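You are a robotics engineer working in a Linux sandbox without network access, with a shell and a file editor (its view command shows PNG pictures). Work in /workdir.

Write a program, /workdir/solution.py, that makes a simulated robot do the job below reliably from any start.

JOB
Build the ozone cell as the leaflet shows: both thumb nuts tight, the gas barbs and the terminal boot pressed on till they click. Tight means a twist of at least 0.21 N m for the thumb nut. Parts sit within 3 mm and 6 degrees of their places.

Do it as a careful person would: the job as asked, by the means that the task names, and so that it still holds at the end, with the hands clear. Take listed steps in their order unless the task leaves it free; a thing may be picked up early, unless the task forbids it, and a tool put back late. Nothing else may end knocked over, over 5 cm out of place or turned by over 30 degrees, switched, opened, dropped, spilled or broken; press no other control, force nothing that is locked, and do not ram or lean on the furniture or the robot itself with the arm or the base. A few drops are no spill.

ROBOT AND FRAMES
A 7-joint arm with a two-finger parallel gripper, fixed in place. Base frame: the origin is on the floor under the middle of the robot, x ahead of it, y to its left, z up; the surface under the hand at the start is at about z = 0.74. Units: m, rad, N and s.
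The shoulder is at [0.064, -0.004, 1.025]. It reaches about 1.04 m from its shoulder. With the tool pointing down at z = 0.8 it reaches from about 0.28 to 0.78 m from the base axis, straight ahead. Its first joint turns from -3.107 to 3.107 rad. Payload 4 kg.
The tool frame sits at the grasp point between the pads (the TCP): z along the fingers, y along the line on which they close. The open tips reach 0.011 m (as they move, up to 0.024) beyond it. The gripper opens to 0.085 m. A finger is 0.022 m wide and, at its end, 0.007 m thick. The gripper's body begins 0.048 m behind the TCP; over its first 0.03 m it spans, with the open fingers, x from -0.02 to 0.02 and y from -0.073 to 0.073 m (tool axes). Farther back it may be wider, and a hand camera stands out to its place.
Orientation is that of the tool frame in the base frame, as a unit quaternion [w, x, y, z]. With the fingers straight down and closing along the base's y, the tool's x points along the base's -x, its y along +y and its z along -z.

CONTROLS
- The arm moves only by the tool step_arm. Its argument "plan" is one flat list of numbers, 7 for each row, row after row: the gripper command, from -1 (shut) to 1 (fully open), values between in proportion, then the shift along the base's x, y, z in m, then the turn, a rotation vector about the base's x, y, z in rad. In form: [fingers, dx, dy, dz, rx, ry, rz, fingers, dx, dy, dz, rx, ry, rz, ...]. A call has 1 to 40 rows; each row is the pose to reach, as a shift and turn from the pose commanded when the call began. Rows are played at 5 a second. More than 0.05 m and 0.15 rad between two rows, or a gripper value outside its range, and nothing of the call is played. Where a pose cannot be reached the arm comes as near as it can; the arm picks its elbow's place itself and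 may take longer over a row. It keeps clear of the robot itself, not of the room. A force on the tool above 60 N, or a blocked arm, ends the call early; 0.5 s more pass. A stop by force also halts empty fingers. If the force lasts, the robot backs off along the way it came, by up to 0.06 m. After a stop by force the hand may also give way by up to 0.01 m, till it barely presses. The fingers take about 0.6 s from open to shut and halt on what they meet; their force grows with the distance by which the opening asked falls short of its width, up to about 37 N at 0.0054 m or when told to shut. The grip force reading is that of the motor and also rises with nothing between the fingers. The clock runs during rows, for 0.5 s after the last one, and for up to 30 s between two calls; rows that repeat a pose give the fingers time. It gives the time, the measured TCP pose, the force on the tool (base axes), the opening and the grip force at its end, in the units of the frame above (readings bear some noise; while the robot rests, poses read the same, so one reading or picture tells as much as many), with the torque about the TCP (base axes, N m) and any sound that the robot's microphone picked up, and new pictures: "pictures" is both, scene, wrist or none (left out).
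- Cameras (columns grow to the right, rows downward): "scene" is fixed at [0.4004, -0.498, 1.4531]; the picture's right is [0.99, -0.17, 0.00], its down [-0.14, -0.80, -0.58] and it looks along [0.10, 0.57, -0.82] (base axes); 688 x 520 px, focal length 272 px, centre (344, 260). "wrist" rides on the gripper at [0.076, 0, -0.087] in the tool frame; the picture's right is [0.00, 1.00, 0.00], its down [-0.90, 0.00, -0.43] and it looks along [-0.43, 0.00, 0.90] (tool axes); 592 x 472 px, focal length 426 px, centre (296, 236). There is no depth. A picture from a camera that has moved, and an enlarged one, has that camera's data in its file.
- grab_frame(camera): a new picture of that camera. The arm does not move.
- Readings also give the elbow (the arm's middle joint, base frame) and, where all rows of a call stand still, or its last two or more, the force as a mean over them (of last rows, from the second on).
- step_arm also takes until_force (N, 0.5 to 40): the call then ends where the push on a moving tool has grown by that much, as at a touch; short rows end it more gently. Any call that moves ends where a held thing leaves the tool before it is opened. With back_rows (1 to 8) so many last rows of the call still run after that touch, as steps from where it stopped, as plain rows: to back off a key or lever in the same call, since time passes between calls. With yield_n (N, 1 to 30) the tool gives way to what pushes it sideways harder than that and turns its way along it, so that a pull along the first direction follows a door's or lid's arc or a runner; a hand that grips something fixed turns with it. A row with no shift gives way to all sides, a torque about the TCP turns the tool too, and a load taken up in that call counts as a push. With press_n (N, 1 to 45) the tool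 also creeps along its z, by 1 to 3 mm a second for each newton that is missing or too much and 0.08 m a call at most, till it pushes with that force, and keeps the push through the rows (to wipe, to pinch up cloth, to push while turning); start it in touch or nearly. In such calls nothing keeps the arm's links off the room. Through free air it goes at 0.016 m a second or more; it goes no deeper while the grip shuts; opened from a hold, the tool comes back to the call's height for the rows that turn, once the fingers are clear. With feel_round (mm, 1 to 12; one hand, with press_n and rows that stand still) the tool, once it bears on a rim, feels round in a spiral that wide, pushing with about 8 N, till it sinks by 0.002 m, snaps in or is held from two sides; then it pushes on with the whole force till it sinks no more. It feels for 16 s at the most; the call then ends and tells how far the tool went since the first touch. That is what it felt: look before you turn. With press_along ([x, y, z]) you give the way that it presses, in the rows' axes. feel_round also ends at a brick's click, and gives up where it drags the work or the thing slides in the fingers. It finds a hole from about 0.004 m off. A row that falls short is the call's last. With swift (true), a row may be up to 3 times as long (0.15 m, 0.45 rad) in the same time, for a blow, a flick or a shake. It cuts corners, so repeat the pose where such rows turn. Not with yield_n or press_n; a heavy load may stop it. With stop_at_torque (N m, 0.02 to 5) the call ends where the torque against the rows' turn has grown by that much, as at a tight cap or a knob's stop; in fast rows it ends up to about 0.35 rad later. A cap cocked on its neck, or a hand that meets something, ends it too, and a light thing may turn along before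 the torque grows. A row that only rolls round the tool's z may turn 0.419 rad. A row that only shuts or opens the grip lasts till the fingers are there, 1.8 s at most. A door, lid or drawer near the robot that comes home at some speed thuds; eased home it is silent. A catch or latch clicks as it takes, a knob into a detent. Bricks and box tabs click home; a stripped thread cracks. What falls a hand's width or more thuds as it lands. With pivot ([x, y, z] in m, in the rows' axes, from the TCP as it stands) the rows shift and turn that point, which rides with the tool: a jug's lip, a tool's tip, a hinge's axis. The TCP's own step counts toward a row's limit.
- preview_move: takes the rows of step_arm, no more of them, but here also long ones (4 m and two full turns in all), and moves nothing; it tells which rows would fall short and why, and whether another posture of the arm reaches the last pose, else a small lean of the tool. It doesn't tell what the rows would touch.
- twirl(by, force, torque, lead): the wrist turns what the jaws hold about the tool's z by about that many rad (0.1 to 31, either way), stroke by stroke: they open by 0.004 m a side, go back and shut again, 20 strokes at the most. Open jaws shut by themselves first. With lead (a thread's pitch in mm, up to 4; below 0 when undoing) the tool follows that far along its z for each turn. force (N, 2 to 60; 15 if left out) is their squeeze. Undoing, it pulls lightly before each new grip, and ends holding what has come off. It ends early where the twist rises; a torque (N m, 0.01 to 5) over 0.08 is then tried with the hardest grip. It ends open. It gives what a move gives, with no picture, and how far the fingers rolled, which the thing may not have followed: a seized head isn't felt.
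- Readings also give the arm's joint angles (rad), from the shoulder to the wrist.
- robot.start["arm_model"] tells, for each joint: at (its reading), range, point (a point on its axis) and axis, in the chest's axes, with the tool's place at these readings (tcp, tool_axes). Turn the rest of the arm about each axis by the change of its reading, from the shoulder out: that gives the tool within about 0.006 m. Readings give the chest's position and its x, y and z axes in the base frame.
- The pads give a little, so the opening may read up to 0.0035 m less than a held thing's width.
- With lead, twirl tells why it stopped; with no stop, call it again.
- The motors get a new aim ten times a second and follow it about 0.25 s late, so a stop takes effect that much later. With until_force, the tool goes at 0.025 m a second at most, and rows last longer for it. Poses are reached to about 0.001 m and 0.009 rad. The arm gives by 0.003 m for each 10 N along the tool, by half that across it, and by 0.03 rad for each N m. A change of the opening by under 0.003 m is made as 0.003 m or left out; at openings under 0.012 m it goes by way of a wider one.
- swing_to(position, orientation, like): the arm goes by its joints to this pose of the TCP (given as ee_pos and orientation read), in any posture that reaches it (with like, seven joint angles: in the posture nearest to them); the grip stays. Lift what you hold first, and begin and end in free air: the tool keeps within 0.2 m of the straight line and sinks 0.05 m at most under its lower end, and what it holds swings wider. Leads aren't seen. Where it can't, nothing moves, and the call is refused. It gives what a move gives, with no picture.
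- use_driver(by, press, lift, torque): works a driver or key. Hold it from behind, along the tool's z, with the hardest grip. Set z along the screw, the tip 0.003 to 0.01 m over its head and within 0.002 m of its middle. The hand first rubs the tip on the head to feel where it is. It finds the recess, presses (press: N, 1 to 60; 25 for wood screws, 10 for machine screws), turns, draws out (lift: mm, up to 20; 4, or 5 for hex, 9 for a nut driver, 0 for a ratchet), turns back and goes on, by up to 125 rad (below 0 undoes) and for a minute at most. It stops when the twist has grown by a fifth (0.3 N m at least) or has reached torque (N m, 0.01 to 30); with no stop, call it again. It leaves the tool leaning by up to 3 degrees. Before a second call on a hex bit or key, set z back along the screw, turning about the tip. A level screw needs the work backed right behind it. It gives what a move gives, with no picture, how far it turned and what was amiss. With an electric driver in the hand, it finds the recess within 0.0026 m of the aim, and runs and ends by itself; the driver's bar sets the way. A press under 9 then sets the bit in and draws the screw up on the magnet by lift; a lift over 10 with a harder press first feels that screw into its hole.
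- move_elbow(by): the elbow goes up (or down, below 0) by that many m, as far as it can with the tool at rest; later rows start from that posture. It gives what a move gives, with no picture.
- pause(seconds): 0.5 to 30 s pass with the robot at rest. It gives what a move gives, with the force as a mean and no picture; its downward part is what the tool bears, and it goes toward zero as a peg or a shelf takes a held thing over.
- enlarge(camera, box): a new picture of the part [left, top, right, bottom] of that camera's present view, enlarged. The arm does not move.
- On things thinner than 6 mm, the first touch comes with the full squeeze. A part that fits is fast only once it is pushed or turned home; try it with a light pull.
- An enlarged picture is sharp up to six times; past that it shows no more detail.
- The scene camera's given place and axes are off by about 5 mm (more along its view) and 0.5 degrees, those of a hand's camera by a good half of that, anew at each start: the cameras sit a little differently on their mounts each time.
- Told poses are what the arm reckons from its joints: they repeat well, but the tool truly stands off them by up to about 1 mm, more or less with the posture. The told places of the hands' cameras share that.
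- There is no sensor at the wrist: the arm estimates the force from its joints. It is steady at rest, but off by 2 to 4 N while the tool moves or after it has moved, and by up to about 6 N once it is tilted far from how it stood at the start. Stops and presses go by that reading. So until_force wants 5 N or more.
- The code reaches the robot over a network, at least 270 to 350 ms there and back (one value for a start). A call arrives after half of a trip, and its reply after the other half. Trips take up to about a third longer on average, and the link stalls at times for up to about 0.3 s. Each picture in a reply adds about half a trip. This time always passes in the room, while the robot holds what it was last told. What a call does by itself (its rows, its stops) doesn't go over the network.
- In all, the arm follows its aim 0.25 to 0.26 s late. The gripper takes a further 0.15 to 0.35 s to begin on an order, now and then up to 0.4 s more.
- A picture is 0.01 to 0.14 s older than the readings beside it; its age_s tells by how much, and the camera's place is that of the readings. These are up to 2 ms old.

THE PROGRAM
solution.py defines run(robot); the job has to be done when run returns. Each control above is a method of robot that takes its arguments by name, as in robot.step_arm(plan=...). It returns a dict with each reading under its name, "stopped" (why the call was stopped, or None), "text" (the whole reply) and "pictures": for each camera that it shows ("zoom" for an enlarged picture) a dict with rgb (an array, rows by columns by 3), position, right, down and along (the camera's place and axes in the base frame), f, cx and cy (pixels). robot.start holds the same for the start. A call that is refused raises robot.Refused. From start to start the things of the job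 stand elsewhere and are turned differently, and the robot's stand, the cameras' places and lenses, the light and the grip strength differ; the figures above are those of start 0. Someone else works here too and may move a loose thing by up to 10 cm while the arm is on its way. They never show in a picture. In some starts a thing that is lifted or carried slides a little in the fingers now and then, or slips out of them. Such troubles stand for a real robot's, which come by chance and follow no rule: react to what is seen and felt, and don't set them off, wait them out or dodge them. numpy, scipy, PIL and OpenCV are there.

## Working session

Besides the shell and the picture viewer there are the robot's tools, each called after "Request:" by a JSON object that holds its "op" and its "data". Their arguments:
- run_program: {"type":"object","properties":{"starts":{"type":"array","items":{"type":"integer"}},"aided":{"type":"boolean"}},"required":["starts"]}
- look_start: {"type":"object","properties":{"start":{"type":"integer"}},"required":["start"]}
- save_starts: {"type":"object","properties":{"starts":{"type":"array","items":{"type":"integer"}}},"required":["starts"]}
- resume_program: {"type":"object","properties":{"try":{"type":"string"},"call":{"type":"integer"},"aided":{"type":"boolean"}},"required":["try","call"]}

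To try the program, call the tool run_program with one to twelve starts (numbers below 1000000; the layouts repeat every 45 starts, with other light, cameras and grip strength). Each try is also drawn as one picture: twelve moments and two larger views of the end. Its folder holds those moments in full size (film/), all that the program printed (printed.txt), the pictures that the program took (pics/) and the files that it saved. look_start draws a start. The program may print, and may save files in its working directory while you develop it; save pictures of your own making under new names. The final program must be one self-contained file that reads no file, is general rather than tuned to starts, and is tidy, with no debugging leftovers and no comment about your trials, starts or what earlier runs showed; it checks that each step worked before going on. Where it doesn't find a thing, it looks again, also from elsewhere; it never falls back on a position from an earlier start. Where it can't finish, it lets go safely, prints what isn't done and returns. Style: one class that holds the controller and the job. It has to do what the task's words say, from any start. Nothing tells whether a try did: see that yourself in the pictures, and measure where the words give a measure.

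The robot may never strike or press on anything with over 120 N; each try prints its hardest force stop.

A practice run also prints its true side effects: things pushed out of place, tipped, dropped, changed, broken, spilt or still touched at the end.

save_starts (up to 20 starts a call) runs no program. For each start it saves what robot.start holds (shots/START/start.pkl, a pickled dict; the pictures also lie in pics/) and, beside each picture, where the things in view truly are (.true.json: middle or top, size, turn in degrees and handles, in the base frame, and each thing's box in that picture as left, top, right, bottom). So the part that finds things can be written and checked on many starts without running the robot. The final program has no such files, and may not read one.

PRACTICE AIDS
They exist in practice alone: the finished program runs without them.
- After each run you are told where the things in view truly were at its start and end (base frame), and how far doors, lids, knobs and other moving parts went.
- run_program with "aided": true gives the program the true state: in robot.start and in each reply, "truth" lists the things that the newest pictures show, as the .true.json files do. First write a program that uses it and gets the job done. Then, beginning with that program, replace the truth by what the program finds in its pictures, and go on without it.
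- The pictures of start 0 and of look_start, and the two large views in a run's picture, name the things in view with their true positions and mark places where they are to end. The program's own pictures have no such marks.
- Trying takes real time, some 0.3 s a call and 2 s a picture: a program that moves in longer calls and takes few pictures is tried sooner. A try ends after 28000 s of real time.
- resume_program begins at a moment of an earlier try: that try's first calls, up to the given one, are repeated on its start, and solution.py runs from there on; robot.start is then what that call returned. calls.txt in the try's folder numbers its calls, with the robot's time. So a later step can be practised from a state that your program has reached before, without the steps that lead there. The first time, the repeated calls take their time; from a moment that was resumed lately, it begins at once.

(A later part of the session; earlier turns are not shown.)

```bash
cd /workdir && cat src/70_plan.py src/80_job.py src/85_set.py
```

```text
    # ------------------------------------------------------------------ choosing how to hold a part

    def grasp(self, thing, stand, lean, to_set_up):
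        """The tool's pose for a thing on a stand; its fingers close along the stand's y."""
        width, cover = np.array(GRIPS[thing.kind]) * MM
        tool = hand_pose((0, 0, 0), 0, lean)
        reach = tip_reach(0.009 if thing.kind == 'barb' and to_set_up else width)
        low, high = sorted(carry(tool, [(side * 0.011, 0, reach) for side in (1, -1)]), key=lambda tip: tip[2])
        middle = low + (high - low) * min(0.5, 0.0016 / (high[2] - low[2] + 1e-9))
        shift = np.array([-middle[0], 0, (cover if thing.rest == 'upright' else 0.0016) - low[2]])
        if to_set_up:
            foot = carry(np.linalg.inv(stand) @ thing.pose, np.zeros(3))[0]
            shift[0] = foot - np.sign(foot) * cover - (max if foot > 0 else min)(low[0], high[0])
        return stand @ pose(shift) @ tool

    def effort(self, tool, hover, opening, points):
        """How awkward it is to work at a pose that is reached from a hover; infinite where it can't be done."""
        slack = min(self.slack(tool, self.joints_for(hover)), self.slack(hover))
        above_table, above_clutter = np.min([self.headroom(tool), self.headroom(hover)], axis=0)
        if slack < 0.05 or above_table < 0.012:
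            return np.inf
        tips = carry(tool, fingers(opening).corners)[:, 2].min()
        rooms = np.array([self.room(fingers(opening), tool, points[points[:, 2] > tips - 0.001]),
                          *(self.room(model, tool, points) - 0.005 for model in (BODY, CAMERA))])
        if rooms.min() < 0.0005:
            return np.inf
        return max(0.0, 0.08 / slack - 0.3) + np.sum((0.008 / rooms - 0.7).clip(0)) + max(0.0, -60 * above_clutter)

    def hover_over(self, tool, foot, step):
        """The pose from which a part's foot and its seat can be seen, before the tool sets it there."""
        ahead = unit(np.cross(tool[:3, 1], (0, 0, -1)))
        return pose(-0.03 * ahead + (0, 0, step.clear + 0.02 - foot)) @ tool

    def release_pose(self, tool, kind):
        """Where a part is let go: at its place, or as near to it as a ring on the rod can be brought."""
        if kind in RINGS:
            rod = carry(self.cell, [(0, 0, z) for z in np.arange(0.02, 0.1521, 0.004)])
            for height in np.arange(0, 0.1, 0.004):
                if min(self.room(model, lifted(tool, height), rod) for model in (BODY, CAMERA)) > 0.013:
                    return lifted(tool, height)
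        return tool

    def placings(self, kind, held, step, points):
        """Efforts and goals for a part held at a pose in the tool's frame, best first."""
        fold, seat = RESTS.get((kind, 'upright'), (None, ROUND))[1], self.cell @ step.place
        options = []
        for turn in np.arange(fold) * 2 * np.pi / fold:
            goal = seat @ spin(turn)
            tool = goal @ np.linalg.inv(held)
            hover = self.hover_over(tool, goal[2, 3], step)
            options.append((0.25 * abs(self.joints_for(tool)[6]), tool, hover, goal))
        best = (np.inf, None)
        for effort, tool, hover, goal in sorted(options, key=lambda option: option[0]):
            if effort < best[0] and self.slack(hover) > 0.05:
                effort += self.effort(self.release_pose(tool, kind), hover, opening(kind), points)
                best = min(best, (effort, goal), key=lambda option: option[0])
        return best

    def parkings(self, thing, held, points):
        """The effort and the goal for putting a part down on a free spot from where it is easy to take."""
        best = (np.inf, None)
        for radius in (0.48, 0.42, 0.54, 0.36):
            for bearing in np.arange(-0.9, 0.91, 0.1):
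                spot = around(radius, bearing, TABLE)
                space = np.linalg.norm(points[:, :2] - spot[:2], axis=1).min() - SHAPES[thing.kind].radius
                crowded = 30 * max(0.0, 0.06 - space) + np.linalg.norm(spot - thing.stand[:3, 3])
                for turn in (np.pi, 0, 2.4, -2.4) if space > 0.015 and spot[0] > 0.33 else ():
                    effort = crowded + 0.5 * (np.pi - abs(turn)) * (thing.rest == 'lying')
                    goal = pose(spot, (0, 0, bearing + turn)) @ RESTS[thing.kind, thing.rest][0]
                    tool = goal @ np.linalg.inv(held)
                    if effort < best[0]:
                        effort += self.effort(tool, lifted(tool, HOVER), opening(thing.kind), points)
                        best = min(best, (effort + 0.1 * abs(self.joints_for(tool)[6]), goal), key=lambda one: one[0])
        return best

    def plan(self, thing, step):
        """The best way to take a thing: for its place in the cell if that can be done, else to park it."""
        points, fold = self.obstacles(thing), RESTS[thing.kind, thing.rest][1]
        stands = [thing.stand @ spin(turn) for turn in np.linspace(0, 2 * np.pi, max(fold, 2), endpoint=False)]
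        best = SimpleNamespace(effort=np.inf)
        for direct in (True, False):
            to_set_up = direct and thing.rest == 'lying'
            leans = (0, 0.17, 0.35, 0.52, 0.7, 0.85, 1.0) if thing.kind != 'nut' or not direct else (0,)
            for lean in sorted({*leans, *(-lean for lean in leans[:3])}, key=abs):
                base = 3 * abs(lean) + (0 if direct else 4)
                tools = [self.grasp(thing, stand, lean, to_set_up) for stand in stands] if base < best.effort else []
                if to_set_up:
                    tools = [tool for tool in tools if self.sets_up(tool, thing)]
                options = [(self.effort(tool, lifted(tool, HOVER), opening(thing.kind), points)
                            + 0.15 * np.linalg.norm(turn_between(self.aim, tool)) + 0.1 * abs(self.joints_for(tool)[6]), tool)
                           for tool in tools]
                for effort, tool in sorted(options, key=lambda option: option[0])[:1 if fold == ROUND else 4]:
                    if base + effort < best.effort:
                        held = np.linalg.inv(tool) @ thing.pose
                        more, goal = (self.placings(thing.kind, held, step, points) if direct
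                                      else self.parkings(thing, held, points))
                        if base + effort + more < best.effort:
                            best = SimpleNamespace(effort=base + effort + more, tool=tool, goal=goal, direct=direct)
        return best

    @staticmethod
    def sets_up(tool, thing):
        """Whether a lying thing, so held, can be stood up with the camera above it."""
        up = thing.pose[:3, 2]
        return tool[:3, 2] @ up < 0.01 and tool[:3, 0] @ up > 0

    # ------------------------------------------------------------------ taking a part

    def fetch(self, step):
        """Takes a part so that it can be set into the cell; returns the goal for it."""
        near = None
        for _ in range(14):
            if not self.known(step.kind):
                self.search(step.kind, near)
            for thing in sorted(self.known(step.kind), key=lambda one: 0.5 * one.range - one.score):
                plan = self.plan(thing, step)
                if plan.effort < np.inf:
                    break
            else:
                raise RuntimeError(f'the hand cannot get at the {step.kind}')
            near = thing.stand[:3, 3]
            self.travel(lifted(plan.tool, HOVER), opening(step.kind))
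            thing = self.confirm(thing)
            if thing is None:
                self.search(step.kind, near)
                continue
            plan = self.plan(thing, step)
            if plan.effort == np.inf or np.linalg.norm(turn_between(self.aim, plan.tool)) > 0.3:
                continue
            if self.take(thing, plan.tool):
                if plan.direct:
                    return plan.goal
                near = plan.goal[:3, 3]
                self.park(thing, plan.goal)
        raise RuntimeError(f'the {step.kind} could not be taken')

    def confirm(self, thing):
        """Looks whether a thing is still about where it was; returns it as it is seen now."""
        self.forget(thing)
        seen = [one for one in self.observe(self.look())
                if one.kind == thing.kind and gap(one.stand, thing.stand) < 0.025]
        if not seen:
            return None
        self.forget(*(one for one in self.things if self.overlap(one, seen[0])))
        self.things.append(seen[0])
        return seen[0]

    def holds(self, kind):
        least = {'seal': 0.02, 'barb': 0.004}.get(kind, GRIPS[kind][0] * MM - 0.006)
        return least < self.width < GRIPS[kind][0] * MM + 0.004 and self.reply['grip_force'] > 1.5

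    def take(self, thing, tool):
        """Comes down on a thing, grips it and lifts it; returns whether it came along."""
        depth = carry(thing.pose, SHAPES[thing.kind].corners)[:, 2].max() - carry(tool, fingers(self.grip).corners)[:, 2].min()
        above = lifted(tool, depth + 0.005)
        blocked = self.move(lifted(tool, 0.07), above, stride=0.025) or self.move(tool, until_force=8)
        if not blocked:
            self.move(tool, grip=0.03 if thing.kind == 'seal' else 0)
            if self.holds(thing.kind):
                self.forget(thing)
                self.held = SimpleNamespace(kind=thing.kind, pose=np.linalg.inv(self.tool) @ thing.pose, thing=thing)
                self.move(lifted(tool, 0.02), lifted(tool, HOVER), stride=0.025)
                if self.holds(thing.kind):
                    return True
                self.things.append(thing)
            self.let_go(thing.kind)
        self.move(lifted(tool, HOVER))
        return False

    def let_go(self, kind):
        self.held = None
        self.move(self.aim, grip=max(opening(kind), self.width + 0.006))

    def park(self, thing, goal):
        """Puts the held thing down on the mat."""
        tool = goal @ np.linalg.inv(self.held.pose)
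        self.travel(lifted(tool, HOVER))
        if self.holds(thing.kind):
            self.move(lifted(tool, 0.012), stride=0.025) or self.move(tool, until_force=6)
            self.things.append(self.thing(thing.kind, thing.rest, goal @ np.linalg.inv(RESTS[thing.kind, thing.rest][0])))
        self.let_go(thing.kind)
        self.move(lifted(tool, HOVER))

    # ------------------------------------------------------------------ setting a part into the cell

    def seat(self, step):
        """The pose at which a step's part belongs, going by the part that guides it."""
        if step.guide == 'base':
            return self.cell @ step.place
        guide = next(one for one in self.built if one.kind == step.guide)
        mouth = np.array([*step.place[:2, 3], step.bite - TABLE])
        astray = carry(guide.place @ np.linalg.inv(guide.meant), mouth) - mouth
        return self.cell @ pose((*astray[:2], 0)) @ step.place

    def see_held(self, view):
        """Corrects the held part's pose in the hand; returns whether the view leaves no doubt about it."""
        model, axes = SHAPES[self.held.kind], self.tool[:3, :3]
        squashed = self.tool @ np.diag([1, min(1.0, self.width / 0.034) if self.held.kind == 'seal' else 1, 1, 1])
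        expected = squashed @ self.held.pose
        where, support = self.fit([view], model, expected, (0.0003, 0.0004, 0.0002, 0.003, 0.004, 0.004), axes, reach=5)
        slid, better = self.seek(view, model, expected, (0.003, 0.0004, 0.003, 0.01, 0.12, 0.01), axes)
        where = np.linalg.inv(squashed) @ (slid if better > support + 0.15 else where)
        if max(support, better) > 0.35:
            self.held.pose = pose(where[:3, 3], turn_between(np.eye(4), where))
        return max(support, better) > 0.35

    def see_cell(self, view, step):
        """Corrects the poses of the base and of a step's guide; returns whether the base is about where it was."""
        where, support = self.fit([view], SHAPES['base'], self.cell, (0.0006, 0.0006, 0.0004, 0.001, 0.001, 0.003),
                                  screens=self.assembly()[1:] + self.load(), reach=3)
        if support < 0.45:
            return False
        self.cell = where
        for guide in self.built[1:]:
            if guide.kind == step.guide:
                others = [(SHAPES[one.kind], self.cell @ one.place) for one in self.built if one is not guide]
                where, _ = self.fit([view], SHAPES[guide.kind], self.cell @ guide.place,
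                                    (0.0005, 0.0005, 0.0002, 0.004, 0.004, 0.003), screens=others + self.load(), reach=3)
                guide.place = np.linalg.inv(self.cell) @ where
        return True

    def aligned(self, step):
        """The held part's goal, turned as little as may be from how it hangs now."""
        seat = self.seat(step)
        turn = seat[:3, :3].T @ (self.tool @ self.held.pose)[:3, :3]
        angle = np.arctan2(turn[1, 0] - turn[0, 1], turn[0, 0] + turn[1, 1])
        return seat @ spin(np.round(angle / np.pi) * np.pi if step.kind in ('head', 'fan') else angle)

    def foot(self):
        return (self.tool @ self.held.pose)[2, 3]

    def insert(self, step, goal):
        """Carries the held part to the cell and enters it; returns its goal, or None once the hand is empty again."""
        for attempt in range(5):
            hover = self.hover_over(goal @ np.linalg.inv(self.held.pose), goal[2, 3], step)
            self.travel(hover)
            if not self.holds(step.kind):
                break
            view = self.look()
            if not self.see_held(view):
                break
            if not self.see_cell(view, step):
                self.find_cell()
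            elif np.linalg.norm(turn_between(self.tool @ self.held.pose, self.aligned(step))) < 0.1:
                goal = self.enter(step, self.aligned(step), NUDGES if attempt else NUDGES[:4])
                if goal is not None:
                    return goal
                self.move(lifted(self.aim, hover[2, 3] - self.aim[2, 3]))
            effort, goal = self.placings(step.kind, self.held.pose, step, self.obstacles())
            if effort == np.inf:
                break
        self.put_away()
        return None

    def put_away(self):
        """Puts the held part down to take it anew, or looks for it where it has slipped out."""
        kind, near = self.held.kind, self.tool[:3, 3]
        if self.holds(kind):
            effort, goal = self.parkings(self.held.thing, self.held.pose, self.obstacles())
            if effort == np.inf:
                raise RuntimeError(f'there is no room to put the {kind} down')
            self.park(self.held.thing, goal)
        else:
            self.let_go(kind)
            self.search(kind, near)

    def enter(self, step, goal, nudges):
        """Brings the held part down until it has entered its seat; returns the goal that let it in, or None."""
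        tool = goal @ np.linalg.inv(self.held.pose)
        to_bite = step.bite - goal[2, 3]
        self.move(lifted(tool, self.aim[2, 3] - tool[2, 3]), lifted(tool, step.clear + 0.006 - goal[2, 3]), stride=0.02)
        tight = step.kind == 'seal'
        if tight and self.holds(step.kind) and not self.move(lifted(tool, to_bite + 0.003), until_force=5):
            self.move(self.aim, grip=0)
        for x, y in nudges:
            tried = pose((x, y, 0)) @ tool
            if x or y:
                self.move(lifted(tried, self.tool[2, 3] + 0.003 - tool[2, 3]))
            if not self.holds(step.kind):
                break
            self.move(lifted(tried, to_bite - (0.03 if tight else 0.008)), until_force=PUSHES['seal'] if tight else 5)
            if self.foot() < step.bite - (0.006 if tight else 0.004):
                return pose((x, y, 0)) @ goal
        return None

    def push(self, tool, force):
        """Pushes down to a pose till something clicks or bears a force, then eases off; returns whether it clicked."""
        idle = self.reply['ft_force'][2] if self.tool[2, 3] < self.aim[2, 3] + 0.003 else 0.0
        self.move(tool, until_force=min(force, 40))
        for _ in range(20):
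            clicked = any(sound in str(self.reply.get('heard')) for sound in ('snap', 'click'))
            if clicked or self.reply['ft_force'][2] - idle > force - 2 or self.tool[2, 3] < tool[2, 3] - 0.004:
                break
            self.move(lifted(self.aim, -0.004))
        self.move(lifted(self.aim, self.tool[2, 3] - self.aim[2, 3]))
        return clicked

    def rise(self, step, goal):
        """How far above its goal a new picture shows a part to sit; None where it doesn't show it there."""
        view, screens = self.look(), self.assembly()
        fits = [self.fit([view], SHAPES[step.kind], lifted(goal, height), (0.0004, 0.0004, 0.002, 0.01, 0.01, 0.004),
                         screens=screens, reach=3) for height in np.arange(0, step.clear - goal[2, 3], 0.004)]
        where, support = max(fits, key=lambda fit: fit[1])
        return where[2, 3] - goal[2, 3] if support > 0.4 else None

    def tighten(self, goal):
        """Screws a nut that sits on its stud down until it is tight."""
        grip = goal[:3, 3] + (0, 0, GRIPS['nut'][1] * MM + tip_reach(0.03) + self.foot() - goal[2, 3])
        turns = (self.foot() - goal[2, 3]) / (THREAD_PITCH * MM)
        self.let_go('nut')
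        self.move(hand_pose(grip, np.arctan2(self.tool[1, 0], self.tool[0, 0]), 0))
        left = 2 * np.pi * (turns + 2)
        while left > 0:
            self.note(self.robot.twirl(by=float(np.clip(left, 2, 31)), lead=THREAD_PITCH, torque=NUT_TORQUE))
            self.aim, self.grip = self.tool, max(self.width, opening('nut'))
            left -= max(1.0, self.reply['fingers rolled'])
            if 'twist' in str(self.reply['stopped']):
                return True
        return False

    def install(self, step):
        """Sets a step's part into the cell and makes sure that it is home."""
        for _ in range(8):
            goal = self.insert(step, self.fetch(step))
            if goal is not None:
                break
        else:
            raise RuntimeError(f'the {step.kind} does not go into its place')
        tool = goal @ np.linalg.inv(self.held.pose)
        if step.kind in RINGS:
            done = not self.move(self.release_pose(tool, step.kind), until_force=PUSHES[step.kind])
        elif step.kind == 'nut':
            self.move(tool, until_force=PUSHES['nut'])
            done = self.tighten(goal)
        else:
            clicked = self.push(tool, PUSHES[step.kind])
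            done = clicked if step.kind in CLICKING else self.foot() < goal[2, 3] + 0.0025
        if self.held:
            self.let_go(step.kind)
        above = lifted(self.aim, self.hover_over(tool, goal[2, 3], step)[2, 3] + 0.01 - self.aim[2, 3])
        self.move(above, pose(-0.03 * unit(np.cross(above[:3, 1], (0, 0, -1)))) @ above)
        rise = self.rise(step, goal)
        place = np.linalg.inv(self.cell) @ goal
        self.built.append(SimpleNamespace(kind=step.kind, place=place, meant=place))
        return done

    def work(self):
        self.survey()
        for step in STEPS:
            self.install(step)
        self.move(lifted(self.aim, 0.1))
```

```bash
cd /workdir && cat dev/h0.py dev/t1.py dev/sum.py dev/see.py dev/off.py dev/mont.py; ls runs/023_start0 | head -40
```

```text
# ---- dev harness
import pickle, time, os
np.set_printoptions(precision=2, suppress=True, linewidth=170)
LOG=open('log.txt','w')
def log(*a): print(*a,file=LOG,flush=True)
def six(T): return np.r_[T[:3,3]*1000,np.degrees(Rotation.from_matrix(T[:3,:3]).as_rotvec())]
def brief(x):
    if isinstance(x,np.ndarray) and x.shape==(4,4): return 'T'+str((x[:3,3]*1000).round(1))
    if isinstance(x,SimpleNamespace):
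        if hasattr(x,'effort'): return f'plan({x.effort:.2f}'+(f' direct={x.direct} lean={np.degrees(np.arccos(-x.tool[2,2])):.0f})' if hasattr(x,'tool') else ')')
        if hasattr(x,'rest'): return f'{x.kind}/{x.rest[0]}{(x.stand[:2,3]*1000).round(0)}s{x.score:.2f}'
        if hasattr(x,'kind'): return x.kind
        return 'model' if hasattr(x,'cones') else 'view'
    if isinstance(x,list) and x and isinstance(x[0],tuple): return f'[{len(x)}]'
    if isinstance(x,(list,tuple)): return '('+' '.join(brief(i) for i in x)+')'
    if isinstance(x,(float,np.floating)): return f'{x:.3g}'
    return str(x)
class Spy:
    def __init__(s,r): s.r=r; s.start=r.start; s.Refused=r.Refused; s.n=0; s.quiet=False; s.states={}; s.last={}
    def __getattr__(s,name):
        def f(**k):
            s.n+=1
            try: r=getattr(s.r,name)(**k)
            except s.Refused as e: log(f'   #{s.n} {name} REFUSED',e,np.round(k.get('like',0),2)); raise
            if r.get('truth'): s.last=r
            if name in('grab_frame','enlarge'): log(f'   #{s.n} {name}'); return r
            if s.quiet: return r
            extra={a:b for a,b in r.items() if not a.startswith('stop') and a not in('truth','text','pictures','stopped','clock','ee_pos','orientation','ft_force','moment','gripper_width','grip_force','joint angles','elbow','chest position','chest axes','arm_model',"joints allow a turn about the tool's z of",'mean force')}
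            log(f'   #{s.n} {name}',f"{len(k['plan'])//7}r" if 'plan' in k else '',{a:b for a,b in k.items() if a not in('plan','position','orientation','like')} or '','t',r.get('clock'),(np.array(r['ee_pos'])*1000),'F',np.round(r.get('mean force',r['ft_force'])),'w',r['gripper_width'],r['grip_force'],(r['stopped'] or '').replace('the force on the tool changed by as much as was asked; the commanded pose now lies on','FORCE;'+' '*99)[:110].strip(),extra or '',(np.array(r['joint angles']),np.round(k['like'],2)) if 'like' in k and abs(np.array(r['joint angles'])-k['like']).max()>0.2 else '')
            return r
        return f
def trace(name,show_args=True):
    g=getattr(OzoneCell,name)
    def f(self,*a,**k):
        t=time.process_time(); r=g(self,*a,**k); log(name,brief(a) if show_args else '','->',brief(r),f'{time.process_time()-t:.1f}s'); return r
    setattr(OzoneCell,name,f)
for n in ('plan','confirm','take','park','search','see_held','see_cell','enter','insert','push','rise','tighten','install','find_cell','put_away'): trace(n)
trace('observe',False)
_fit=OzoneCell.fit
def fit(self,views,model,where,*a,**k):
    T,s=_fit(self,views,model,where,*a,**k)
    import sys
    who=sys._getframe(1).f_code.co_name
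    if who in ('see_held','see_cell','calibrate'):
        log('      fit',[n for n in SHAPES if SHAPES[n] is model],'d',np.r_[(carry(T,model.middle)-carry(where,model.middle))*1000,np.degrees(turn_between(where,T))],round(s,2))
    return T,s
OzoneCell.fit=fit
STATE=('drift','on_hand','mount','aim','grip','things','built','cell','held','clutter')
def save(c,tag):
    pickle.dump({k:getattr(c,k) for k in STATE},open(f'state_{tag}.pkl','wb')); log('== saved',tag,'at call',c.robot.n)
def restore(robot,path):
    c=OzoneCell.__new__(OzoneCell); c.robot=Spy(robot); c.__dict__.update(pickle.load(open(path,'rb')))
    if not hasattr(c,'drift'): c.drift=np.eye(4); c.on_hand=c.lens.told.copy(); c.on_hand[:3,3]=(.0763,0,-.0874)
    c.note(robot.start if 'ee_pos' in robot.start else robot.pause(seconds=0.5)); return c

def foot(c): return round(((c.tool@c.held.pose)[2,3]-TABLE)*1000,1)
def foot(c): return round(((c.tool@c.held.pose)[2,3]-TABLE)*1000,1)
def truth(c,*names):
    for t in c.robot.last.get('truth',[]) if hasattr(c.robot,'last') else []:
        if any(n in t['name'] for n in names): log('   TRUE',t['name'],np.round(carry(np.linalg.inv(c.cell),t['centre'])*1000,1),t['yaw'],t['tilt'],t['foot_top_z'])
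def probe(c,tool,heights,limit=45):
    for h in heights:
        c.robot.quiet=True; c.move(lifted(tool,h),lifted(tool,h),lifted(tool,h)); c.robot.quiet=False
        F=c.reply.get('mean force',c.reply['ft_force']); log('  probe',round(h*1000,1),'foot',foot(c),np.round(F,1),c.reply['moment'],(c.tool[:2,3]-tool[:2,3])*1000,c.reply.get('heard',''))
        if F[2]>limit: break
_seek=OzoneCell.seek
def seek(self,view,model,where,*a,**k):
    T,s=_seek(self,view,model,where,*a,**k); log('      seek',[n for n in SHAPES if SHAPES[n] is model],'d',np.r_[self.tool[:3,:3].T@(carry(T,model.middle)-carry(where,model.middle))*1000,np.degrees(self.tool[:3,:3].T@turn_between(where,T))],round(s,2)); return T,s
OzoneCell.seek=seek
_look=OzoneCell.look
def look(self):
    v=_look(self); self.robot.states[self.robot.n]={k:pickle.dumps(getattr(self,k)) for k in STATE+('tool','width') if k!='clutter'}; return v
OzoneCell.look=look
_install=OzoneCell.install
def install(self,step):
    k=[i for i,s in enumerate(STEPS) if s is step][0]; log('==== step',k,step.kind); save(self,f'step{k}'); return _install(self,step)
OzoneCell.install=install
def guarded(c,f):
    import traceback
    try: f()
    except Exception as e: log(traceback.format_exc()); print('FAILED',repr(e))
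    pickle.dump(c.robot.states,open('looks.pkl','wb'))

def run(robot):
    c=OzoneCell(Spy(robot)); guarded(c,c.work)
"sum.py run : one line per step"
import sys,glob,re
for d in sorted(glob.glob(f'/workdir/runs/{sys.argv[1]}*')):
    print('#####',d.split('/')[-1]); out=''
    for l in open(d+'/log.txt'):
        if l.startswith('==== step'): print(out); out=l[10:].strip()+':'
        elif m:=re.match(r"      fit \['(\w+)'\] d .* (\S+)$",l): out+=f' {m[1][:2]}{m[2][1:]}' if out else ''
        elif m:=re.match(r"      seek \['(\w+)'\] d (.*) (\S+)$",l): out+=f' S{m[3][1:]}'
        elif m:=re.match(r'plan .*lean=(\d+)',l): lean=('' if 'direct=True' in l else 'P')+m[1]
        elif l.startswith('take'): out+=f' L{lean}'+(' TAKEFAIL' if '-> False' in l else '')
        elif l.startswith('confirm') and '-> None' in l: out+=' UNCONF'
        elif l.startswith('enter') and '-> None' in l: out+=' NOENTER'
        elif l.startswith(('search','find_cell','put_away','park','scan','tamp')): out+=' '+l.split()[0].upper()
        elif l.startswith('rise'): x=l.split('-> ')[1].split()[0]; out+=' rise='+(x if x=='None' else f'{float(x)*1000:.1f}')
        elif l.startswith('install') and '-> False' in l: out+=' NOTDONE'
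        elif 'twirl' in l: out+=' tw'+re.search(r"rolled': (-?\d+)",l)[1]+('!' if 'twist' in l else '')
        elif 'REFUSED' in l: out+=' ref'
        elif "'until_force': 5}" in l or "'until_force': 30}" in l: out+=' .'
        if 'left the tool' in l: out+=' SLIP'
        elif 'stopped' in l and 'FORCE;' not in l and 'twirl' not in l: out+=' STOP['+l.split('stopped')[1][:50].strip()+']'
        if m:=re.search(r"'heard': '([^']*)'",l): out+=f' <{m[1]}>'
        if 'Error' in l and not l.startswith(' '): out+=' '+l.strip()
    print(out)
"see.py run call... : montage of the pictures of these calls -> /tmp/a.png"
import sys,glob,re
sys.path.insert(0,'/workdir/dev')
from mont import mont
def folder(run): return sorted(glob.glob(f'/workdir/runs/{run}*'))[0]
def picmap(run):
    d=folder(run); calls=[int(m) for m in re.findall(r'#(\d+) (?:grab_frame|enlarge)',open(d+'/log.txt').read())]
    files=sorted((f for f in glob.glob(d+'/pics/*.png') if not f.split('/')[-1].startswith('000')),key=lambda f:int(f.split('/')[-1].split('_')[0]))
    return dict(zip(calls,files[-len(calls):]))
if __name__=='__main__':
    m=picmap(sys.argv[1]); cs=[int(a) for a in sys.argv[2:]] or list(m)
    n=len(cs); cols=min(n,3) if n<=6 else 4 if n<=12 else 6
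    mont([m[c] for c in cs],'/tmp/a.png',cols,min(592,1500//cols)); print(cs)
"offline helpers"
import sys,glob,pickle,json,numpy as np,cv2
from PIL import Image
sys.path[:0]=['/workdir','/workdir/dev']
np.set_printoptions(precision=2,suppress=True,linewidth=170)
from mont import mont
import cell as C
from cell import *
def blank():
    c=C.OzoneCell.__new__(C.OzoneCell); c.mount=np.eye(4); c.things=[]; c.fitted=[]; c.cell=None; c.mat=None; c.heights=None; c.held=None
    return c
def T_of(p):
    T=pose(p['tcp']); T[:3,:3]=p['R']; return T
def data():
    for f in sorted(glob.glob('/workdir/runs/008_start*/data.pkl'),key=lambda f:int(f.split('start')[1].split('/')[0])): yield int(f.split('start')[1].split('/')[0]),pickle.load(open(f,'rb'))
def true_cell(D):
    b=[t for t in D['truth'] if t['name']=='cell base'][0]
    return pose((*b['centre'][:2],TABLE),(0,0,np.radians(b['yaw'])))@pose((0,-0.015,0))
def overlay(c,v,items,scale=2,crop=True,screens=(),pad=12):
    im=cv2.resize(v.rgb,None,fx=scale,fy=scale,interpolation=cv2.INTER_CUBIC); allp=[]
    for m,T in items:
        m=SHAPES[m] if isinstance(m,str) else m
        P,t=c.outline(v,m,T,[*screens,*v.screens])
        if not len(P): continue
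        px,n=c.normals(v,T,P,t); miss,ok=c.match(v,px,n,1.5); allp.append(px)
        for p,k in zip(px,ok&(abs(miss)<0.8)): cv2.circle(im,tuple(np.round(((p+.5)*scale-.5)*8).astype(int)),6,(0,255,0) if k else (255,0,255),-1,shift=3)
    if crop and allp:
        a=np.vstack(allp); l,t=np.maximum(a.min(0)-pad,0)*scale; r,b=(a.max(0)+pad)*scale; im=im[int(t):int(b),int(l):int(r)]
    return im
def loadpic(path):
    p=json.load(open(path+'.json')); p['rgb']=np.array(Image.open(path+'.png').convert('RGB')); return p
def state(run,tag):
    c=C.OzoneCell.__new__(C.OzoneCell); c.__dict__.update(pickle.load(open(glob.glob(f'/workdir/runs/{run}*/state_{tag}.pkl')[0],'rb'))); return c
def view_of(c,run,n,width=0.05):
    p=loadpic(glob.glob(f'/workdir/runs/{run}*/pics/{n:03d}_*.png')[0][:-4]); c.tool=c.told_pose(p)@np.linalg.inv(c.on_hand if hasattr(c,'on_hand') else c.lens.told); c.width=width
    return c.prepare(p,c.tool,width)
def show(*ims):
    h=max(i.shape[0] for i in ims); Image.fromarray(np.hstack([np.pad(i,((0,h-i.shape[0]),(0,4),(0,0))) for i in ims])).save('/tmp/a.png')
def six(T): return np.r_[T[:3,3]*1000,np.degrees(Rotation.from_matrix(T[:3,:3]).as_rotvec())]
import sys, numpy as np
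from PIL import Image, ImageDraw
def mont(files,out,cols=3,w=None,flip=False):
    ims=[f if isinstance(f,Image.Image) else Image.fromarray(f) if isinstance(f,np.ndarray) else Image.open(f).convert('RGB') for f in files]
    if flip: ims=[i.rotate(180) for i in ims]
    if w: ims=[i.resize((w,int(i.height*w/i.width)),Image.LANCZOS) for i in ims]
    W=max(i.width for i in ims); H=max(i.height for i in ims)
    rows=(len(ims)+cols-1)//cols
    c=Image.new('RGB',(W*cols,H*rows))
    for k,i in enumerate(ims):
        c.paste(i,(k%cols*W,k//cols*H))
        if isinstance(files[k],str): ImageDraw.Draw(c).text((k%cols*W+3,k//cols*H+3),files[k].split('/')[-1][:-4],fill=(255,255,0))
    c.save(out)
if __name__=='__main__':
    a=sys.argv[1:]; mont(a[3:],a[0],int(a[1]),abs(int(a[2])) or None,a[2].startswith('-'))
calls.txt
film
film.png
log.txt
looks.pkl
pics
printed.txt
solution.py
state_step0.pkl
state_step1.pkl
state_step10.pkl
state_step11.pkl
state_step12.pkl
state_step13.pkl
state_step14.pkl
state_step15.pkl
state_step16.pkl
state_step17.pkl
state_step18.pkl
state_step2.pkl
state_step3.pkl
state_step4.pkl
state_step5.pkl
state_step6.pkl
state_step7.pkl
state_step8.pkl
state_step9.pkl
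```

```bash
cd /workdir && python3 dev/sum.py 023; grep -n "==== step" runs/023_start0/log.txt | tail -4; sed -n '/==== step 16/,$p' runs/023_start0/log.txt | cut -c1-260
```

```text
##### 023_start0

0 seal: SLIP L49 se.65 S.81 ba.69 . . . rise=-0.8
1 tube: L0 tu.9 S.91 ba.79 . rise=1.1
2 disc: L0 di.62 S.64 ba.77 tu.87 . rise=-0.5
3 spacer: L0 sp.58 S.66 ba.75 tu.93 . rise=0.5
4 disc: L0 di.68 S.69 ba.77 tu.86 . rise=-1.0
5 spacer: L0 sp.51 S.6 ba.76 tu.89 . rise=2.9
6 disc: L0 di.65 S.69 ba.75 tu.74 . rise=-0.5
7 spacer: L0 sp.58 S.67 ba.77 tu.88 . rise=1.6
8 disc: L0 di.65 S.68 ba.77 tu.72 . rise=-0.7
9 spacer: L0 sp.56 S.67 ba.76 tu.86 . rise=0.7
10 disc: L0 di.62 S.63 ba.76 tu.88 . rise=-0.6
11 seal: L0 se.65 S.71 ba.79 . . . rise=-0.1
12 head: L0 he.74 S.74 ba.72 . rise=0.2
13 nut: L0 nu.67 S.78 ba.81 . . tw15 tw15 tw5! rise=0.2
14 nut: L0 nu.63 S.7 ba.81 . . tw15 tw15 tw5! rise=0.3
15 boot: L10 bo.47 S.76 ba.82 . <snap> rise=0.2
16 barb: L10 ba.7 S.73 ba.83 he.85 . <snap> rise=0.2
17 barb: L20 ref ref ba.49 S.62 ba.57 he.88 . <snap> rise=-0.4
18 fan: L10 fa.97 S.99 ba.08 S.29 S.17 S.26 RuntimeError: the base of the cell is not to be seen
##### 023_start1

0 seal: L49 se.76 S.85 ba.74 . . . rise=-0.3
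1 tube: L10 tu.6 S.82 ba.72 . rise=4.1
2 disc: L0 di.36 S.72 ba.71 tu.88 . rise=-0.5
3 spacer: L0 sp.54 S.65 ba.72 tu.93 . rise=3.0
4 disc: L0 di.72 S.73 ba.72 tu.85 . rise=-0.8
5 spacer: L0 sp.62 S.66 ba.71 tu.93 . rise=2.5
6 disc: L0 di.73 S.73 ba.7 tu.76 . rise=-1.2
7 spacer: L10 sp.42 S.61 ba.73 tu.91 . rise=-1.8
8 disc: L0 di.69 S.58 ba.7 tu.71 . rise=-0.5
9 spacer: L0 sp.57 S.66 ba.69 tu.92 . rise=0.3
10 disc: L10 di.75 S.75 ba.69 tu.89 . rise=-1.2
11 seal: L0 se.67 S.71 ba.7 . . . rise=-0.4
12 head: L0 he.6 S.75 ba.76 . rise=0.4
13 nut: L0 nu.66 S.69 ba.7 . . tw16 tw15 tw5! rise=-1.3
14 nut: L0 nu.72 S.78 ba.71 . . tw16 tw12 tw8! rise=0.1
15 boot: L10 bo.42 S.77 ba.85 . <snap> rise=0.7
16 barb: L10 ba.73 S.74 ba.86 he.91 . <snap> rise=0.2
17 barb: UNCONF ref ref ref SEARCH RuntimeError: the hand cannot get at the barb
##### 023_start3

0 seal: L49 se.73 S.83 ba.78 . . . rise=14.9 NOTDONE
1 tube: L0 tu.88 S.89 ba.75 . rise=1.1
2 disc: L0 di.59 S.62 ba.74 tu.84 . rise=-1.1
3 spacer: L0 sp.42 S.66 ba.71 tu.82 . rise=2.8
4 disc: L0 di.61 S.62 ba.73 tu.83 . rise=0.1
5 spacer: L0 sp.24 S.67 ba.71 tu.86 . rise=0.0
6 disc: L0 di.62 S.64 ba.74 tu.74 . rise=-0.3
7 spacer: L0 sp.44 S.65 ba.72 tu.85 . rise=2.4
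8 disc: SLIP L0 TAKEFAIL L0 di.62 S.63 ba.74 tu.73 . rise=-1.2
9 spacer: L0 sp.47 S.65 ba.72 tu.85 . rise=-1.0
10 disc: L10 di.62 S.67 ba.75 tu.89 . rise=-1.4
11 seal: L0 se.47 S.76 ba.75 . . . rise=16.2 NOTDONE
12 head: L0 he.71 S.73 ba.62 . rise=-0.1
13 nut: L0 nu.66 S.73 ba.7 . . tw15 tw12 tw10! rise=0.3
14 nut: SLIP L0 TAKEFAIL L0 nu.67 S.7 ba.69 . . tw15 tw3 tw0 tw0 tw0 tw0 tw0 tw0 tw0 tw0 tw0 tw0 tw0 tw0 tw0 tw0 tw0 tw0 tw0 tw0 tw0 tw0 tw0 tw0 tw0 tw0 tw0 tw0 tw0 tw0 tw0 tw0 tw0 tw0 tw0 tw0 tw0 tw0 tw0 tw0 tw0 tw0 tw0 tw0 tw0 tw0 tw0 tw0 tw0 tw0 tw0 tw0 tw0 rise=4.2 NOTDONE
15 boot: L10 bo.4 S.75 ba.34 S.52 FIND_CELL ref bo.72 S.72 ba.88 . <snap> rise=0.2
16 barb: L10 ba.65 S.67 ba.82 he.76 . . . <snap> rise=0.2
17 barb: L10 ba.57 S.61 ba.92 he.92 . <snap> rise=-0.5
18 fan: L20 fa.78 S.98 ba.71 . rise=0.4
##### 023_start4

0 seal: UNCONF SEARCH UNCONF RuntimeError: no seal is to be seen
601:==== step 16 barb
646:==== step 17 barb
691:==== step 18 fan
731:    k=[i for i,s in enumerate(STEPS) if s is step][0]; log('==== step',k,step.kind); save(self,f'step{k}'); return _install(self,step)
==== step 16 barb
== saved step16 at call 313
plan (barb/l[ 372. -404.]s1.50 barb) -> plan(2.20 direct=True lean=10) 0.1s
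   #314 step_arm 1r  t 917.9 [ 565.3 -112.   973.1] F [-0. -4.  2.] w 0.0176 0.0   
   #315 swing_to   t 922.4 [ 452.7 -460.1  902.2] F [ 1. -3. -1.] w 0.0176 0.1   
   #316 swing_to   t 926.6 [ 351.9 -400.   973.6] F [ 2. -2. -2.] w 0.0176 0.0   
   #317 step_arm 3r  t 928.1 [ 351.5 -400.1  866.5] F [ 0. -1. -1.] w 0.0176 0.0   
   #318 grab_frame
observe  -> (barb/l[ 372. -404.]s1.28) 0.1s
confirm (barb/l[ 372. -404.]s1.50) -> barb/l[ 372. -404.]s1.28 0.1s
plan (barb/l[ 372. -404.]s1.28 barb) -> plan(1.79 direct=True lean=10) 0.1s
   #319 step_arm 5r  t 930.7 [ 351.9 -399.5  785.8] F [-0. -1.  1.] w 0.0176 0.0   
   #320 step_arm 1r {'until_force': 8} t 932.3 [ 352.6 -400.2  766.2] F [ 2. -3. -1.] w 0.0176 0.0   
   #321 step_arm 1r  t 934.0 [ 352.5 -400.2  766.5] F [ 2. -3. -1.] w 0.0084 37.1   
   #322 step_arm 5r  t 935.8 [ 351.8 -400.   866.5] F [ 0. -3. -2.] w 0.0084 36.7   
take (barb/l[ 372. -404.]s1.28 T[ 353.7 -400.1  767.1]) -> True 0.0s
   #323 step_arm 3r  t 937.7 [ 352.2 -400.6  974.7] F [ 2. -2. -3.] w 0.0084 36.7   
   #324 swing_to   t 940.7 [ 459.5 -259.3  915.2] F [ 0.  1. -1.] w 0.0084 37.0   
   #325 swing_to   t 943.8 [609.1 -17.8 974.2] F [-3.  2. -2.] w 0.0084 36.8   
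   #326 step_arm 1r  t 944.8 [609.2 -18.1 945.1] F [-2.  2. -0.] w 0.0084 37.3   
   #327 grab_frame
      fit ['barb'] d [-0.42  0.16 -0.26 -0.01 -0.08 -0.01] 0.7
      seek ['barb'] d [ 0.23  0.48 -0.76 -0.31  0.4   0.31] 0.73
see_held (view) -> True 0.2s
      fit ['base'] d [-0.72 -0.87  0.33  0.   -0.01  0.03] 0.83
      fit ['head'] d [ 0.12  0.08 -0.02  0.03  0.02 -0.01] 0.85
see_cell (view barb) -> True 0.1s
   #328 step_arm 3r  t 947.1 [609.2 -48.7 931.7] F [0. 2. 0.] w 0.0084 36.4   
   #329 step_arm 1r {'until_force': 5} t 948.7 [609.  -48.2 914.5] F [-1.  2.  0.] w 0.0084 36.5   
enter (barb T[610.5 -67.8 871. ] [4]) -> T[610.5 -67.8 871. ] 0.0s
insert (barb T[611.1 -67.  870.7]) -> T[610.5 -67.8 871. ] 0.6s
   #330 step_arm 1r {'until_force': 40} t 949.7 [609.  -48.5 910.7] F [-0.  2.  1.] w 0.0084 37.0   
   #331 step_arm 1r  t 950.8 [609.1 -48.5 910.5] F [-1.  3.  6.] w 0.0084 37.0   
   #332 step_arm 1r  t 951.9 [609.4 -48.5 910.3] F [-2.  4. 13.] w 0.0084 36.4   
   #333 step_arm 1r  t 952.9 [609.6 -48.1 910.1] F [-4.  4. 20.] w 0.0084 36.4   
   #334 step_arm 1r  t 954.0 [609.7 -48.5 909.4] F [-6.  2. 25.] w 0.0084 36.7   
   #335 step_arm 1r  t 955.0 [609.7 -49.3 906.8] F [-7.  2. 26.] w 0.0084 37.3   
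   #336 step_arm 1r  t 956.0 [609.4 -48.9 905.5] F [-8.  3. 32.] w 0.0084 36.7  {'heard': 'snap'} 
   #337 step_arm 1r  t 957.1 [609.4 -49.2 905.9] F [-2.  2.  1.] w 0.0084 36.2   
push (T[610.6 -48.8 910. ] 50) -> True 0.0s
   #338 step_arm 1r  t 958.5 [609.4 -48.6 905.4] F [-1.  2.  0.] w 0.0176 0.1   
   #339 step_arm 3r  t 960.0 [609.6 -18.1 955.8] F [0. 0. 0.] w 0.0176 0.2   
   #340 grab_frame
rise (barb T[610.5 -67.8 871. ]) -> 0.00022 0.2s
install (barb) -> True 1.4s
==== step 17 barb
== saved step17 at call 340
plan (barb/l[ 425. -171.]s1.25 barb) -> plan(2.10 direct=True lean=10) 0.1s
   #341 step_arm 1r  t 962.1 [609.  -18.3 985.9] F [-1.  1.  0.] w 0.0176 0.2   
   #342 swing_to   t 976.7 [ 414.1 -154.3  985.4] F [ 0. -0. -2.] w 0.0176 0.1   
   #343 step_arm 3r  t 978.1 [ 414.2 -155.2  866.3] F [ 0. -0.  0.] w 0.0176 0.1   
   #344 grab_frame
observe  -> (barb/l[ 425. -172.]s1.27) 0.1s
confirm (barb/l[ 425. -171.]s1.25) -> barb/l[ 425. -172.]s1.27 0.1s
plan (barb/l[ 425. -172.]s1.27 barb) -> plan(1.84 direct=True lean=20) 0.1s
   #345 step_arm 5r  t 980.7 [ 410.8 -154.4  786.6] F [ 1. -1.  1.] w 0.0176 0.1   
   #346 step_arm 1r {'until_force': 8} t 982.4 [ 410.5 -154.6  767.7] F [ 1. -1.  0.] w 0.0176 0.1   
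   #347 step_arm 1r  t 984.1 [ 410.4 -154.6  767.9] F [ 1. -1. -0.] w 0.0084 36.5   
   #348 step_arm 5r  t 986.1 [ 410.3 -154.2  867.7] F [ 2. -0. -2.] w 0.0084 37.0   
take (barb/l[ 425. -172.]s1.27 T[ 411.4 -154.5  767.9]) -> True 0.0s
   #349 step_arm 3r  t 987.9 [ 410.7 -154.8  979. ] F [ 1. -1. -2.] w 0.0084 36.9   
   #350 swing_to REFUSED it found no way there; nothing moved [-0.79  0.55  0.    2.29  1.18 -1.09 -0.3 ]
   #351 swing_to REFUSED it found no way there; nothing moved [-0.53  0.33  0.    2.19  0.78 -0.23  0.91]
   #352 swing_to   t 992.1 [ 497.3 -222.7  962.1] F [ 0. -2. -1.] w 0.0084 37.3   
   #353 swing_to   t 995.4 [ 546.2 -229.8  953.5] F [-1. -3.  1.] w 0.0084 36.9   
   #354 swing_to   t 1001.4 [ 560.4 -147.5  978.3] F [-1. -4.  3.] w 0.0084 36.8   
   #355 step_arm 1r  t 1002.5 [ 560.6 -147.8  948.1] F [-0. -4.  1.] w 0.0084 37.0   
   #356 grab_frame
      fit ['barb'] d [-0.19  0.11 -0.19  0.   -0.02  0.  ] 0.49
      seek ['barb'] d [ 0.66 -0.21 -1.62  0.05 -0.11  0.14] 0.62
see_held (view) -> True 0.1s
      fit ['base'] d [ 0.3   0.51  0.25  0.    0.01 -0.03] 0.57
      fit ['head'] d [ 0.21  0.79  0.04  0.03 -0.08 -0.09] 0.88
see_cell (view barb) -> True 0.1s
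   #357 step_arm 3r  t 1004.8 [ 589.7 -138.5  934. ] F [-1. -5.  0.] w 0.0084 37.2   
   #358 step_arm 1r {'until_force': 5} t 1006.3 [ 589.7 -138.3  916. ] F [ 0. -3.  1.] w 0.0084 36.8   
enter (barb T[ 610.9 -132.5  871.2] [4]) -> T[ 610.9 -132.5  871.2] 0.0s
insert (barb T[ 610.3 -133.8  871. ]) -> T[ 610.9 -132.5  871.2] 0.5s
   #359 step_arm 1r {'until_force': 40} t 1007.4 [ 590.1 -138.4  914.5] F [-0. -3.  2.] w 0.0084 36.9   
   #360 step_arm 1r  t 1008.4 [ 590.3 -138.2  914.1] F [-2. -2. 10.] w 0.0084 37.2   
   #361 step_arm 1r  t 1009.4 [ 589.9 -138.3  914. ] F [-2. -3. 16.] w 0.0084 37.0   
   #362 step_arm 1r  t 1010.5 [ 590.3 -138.2  913.5] F [-4. -2. 22.] w 0.0084 37.2   
   #363 step_arm 1r  t 1011.6 [ 590.2 -137.8  912. ] F [-5. -2. 26.] w 0.0084 37.5  {'heard': 'snap'} 
   #364 step_arm 1r  t 1012.6 [ 590.1 -138.   912.4] F [ 2. -3.  4.] w 0.0084 36.6   
push (T[ 591.4 -138.   914.1] 50) -> True 0.0s
   #365 step_arm 1r  t 1014.1 [ 589.2 -139.   912.1] F [-0. -3.  3.] w 0.018 0.0   
   #366 step_arm 3r  t 1015.7 [ 560.7 -146.8  959. ] F [ 0. -4.  2.] w 0.018 0.1   
   #367 grab_frame
rise (barb T[ 610.9 -132.5  871.2]) -> -0.000439 0.2s
install (barb) -> True 1.3s
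==== step 18 fan
== saved step18 at call 367
plan (fan/u[ 489. -479.]s1.71 fan) -> plan(0.82 direct=True lean=10) 0.0s
   #368 step_arm 1r  t 1018.2 [ 560.9 -146.5  958.7] F [-0. -4.  2.] w 0.0684 0.0   
   #369 swing_to   t 1023.5 [ 534.9 -580.3  872.2] F [ 0. -1. -1.] w 0.0684 0.1   
   #370 swing_to   t 1028.5 [ 483.1 -472.9  928.7] F [ 1.  0. -2.] w 0.0684 0.2   
   #371 step_arm 1r  t 1029.9 [ 488.8 -479.4  902.5] F [1. 0. 1.] w 0.0684 0.0   
   #372 grab_frame
observe  -> (fan/u[ 488. -478.]s1.84) 0.2s
confirm (fan/u[ 489. -479.]s1.71) -> fan/u[ 488. -478.]s1.84 0.2s
plan (fan/u[ 488. -478.]s1.84 fan) -> plan(0.59 direct=True lean=10) 0.0s
   #373 step_arm 4r  t 1032.3 [ 488.3 -479.3  823. ] F [ 2. -2. -0.] w 0.0684 0.1   
   #374 step_arm 1r {'until_force': 8} t 1034.0 [ 488.4 -478.9  801.5] F [ 1. -0. -3.] w 0.0684 0.1   
   #375 step_arm 1r  t 1035.9 [ 488.5 -479.   801.8] F [ 1. -1. -4.] w 0.06 36.7   
   #376 step_arm 5r  t 1037.8 [ 488.2 -478.7  901.8] F [ 1. -1. -2.] w 0.06 36.8   
take (fan/u[ 488. -478.]s1.84 T[ 489.2 -478.8  801.9]) -> True 0.0s
   #377 swing_to   t 1040.5 [ 642.6 -105.8  887. ] F [ 2. -8.  4.] w 0.06 37.3   
   #378 grab_frame
      fit ['fan'] d [-0.35 -0.17 -0.11  0.01  0.26  0.  ] 0.97
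      seek ['fan'] d [-0.47  0.17  0.37  0.03 -0.24  0.  ] 0.99
see_held (view) -> True 0.1s
      fit ['base'] d [ 0.06  0.05 -0.    0.   -0.   -0.  ] 0.08
see_cell (view fan) -> False 0.1s
   #379 swing_to   t 1044.0 [ 607.9 -100.2 1188. ] F [-0. -2. -0.] w 0.06 37.0   
   #380 grab_frame
      seek ['base'] d [-18.43  14.25  -8.54   0.16   0.    -0.35] 0.29
   #381 swing_to   t 1046.8 [ 615.6   39.1 1188.6] F [ 1. -3.  0.] w 0.06 36.8   
   #382 grab_frame
      seek ['base'] d [-16.3   -2.51  -7.68  -1.74  -0.01   3.69] 0.17
   #383 swing_to   t 1050.1 [ 565.6 -233.  1188.8] F [ 1. -2. -0.] w 0.06 36.3   
   #384 grab_frame
      seek ['base'] d [-0.05 -0.58 -0.02  0.06  0.   -0.13] 0.26
Traceback (most recent call last):
  File "solution.py", line 1232, in guarded
    try: f()
         ~^^
  File "solution.py", line 1149, in work
    self.install(step)
    ~~~~~~~~~~~~^^^^^^
  File "solution.py", line 1228, in install
    k=[i for i,s in enumerate(STEPS) if s is step][0]; log('==== step',k,step.kind); save(self,f'step{k}'); return _install(self,step)
                                                                                                                   ~~~~~~~~^^^^^^^^^^^
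  File "solution.py", line 1187, in f
    t=time.process_time(); r=g(self,*a,**k); log(name,brief(a) if show_args else '','->',brief(r),f'{time.process_time()-t:.1f}s'); return r
                             ~^^^^^^^^^^^^^
  File "solution.py", line 1123, in install
    goal = self.insert(step, self.fetch(step))
  File "solution.py", line 1187, in f
    t=time.process_time(); r=g(self,*a,**k); log(name,brief(a) if show_args else '','->',brief(r),f'{time.process_time()-t:.1f}s'); return r
                             ~^^^^^^^^^^^^^
  File "solution.py", line 1042, in insert
    self.find_cell()
    ~~~~~~~~~~~~~~^^
  File "solution.py", line 1187, in f
    t=time.process_time(); r=g(self,*a,**k); log(name,brief(a) if show_args else '','->',brief(r),f'{time.process_time()-t:.1f}s'); return r
                             ~^^^^^^^^^^^^^
  File "solution.py", line 798, in find_cell
    raise RuntimeError('the base of the cell is not to be seen')
RuntimeError: the base of the cell is not to be seen
```

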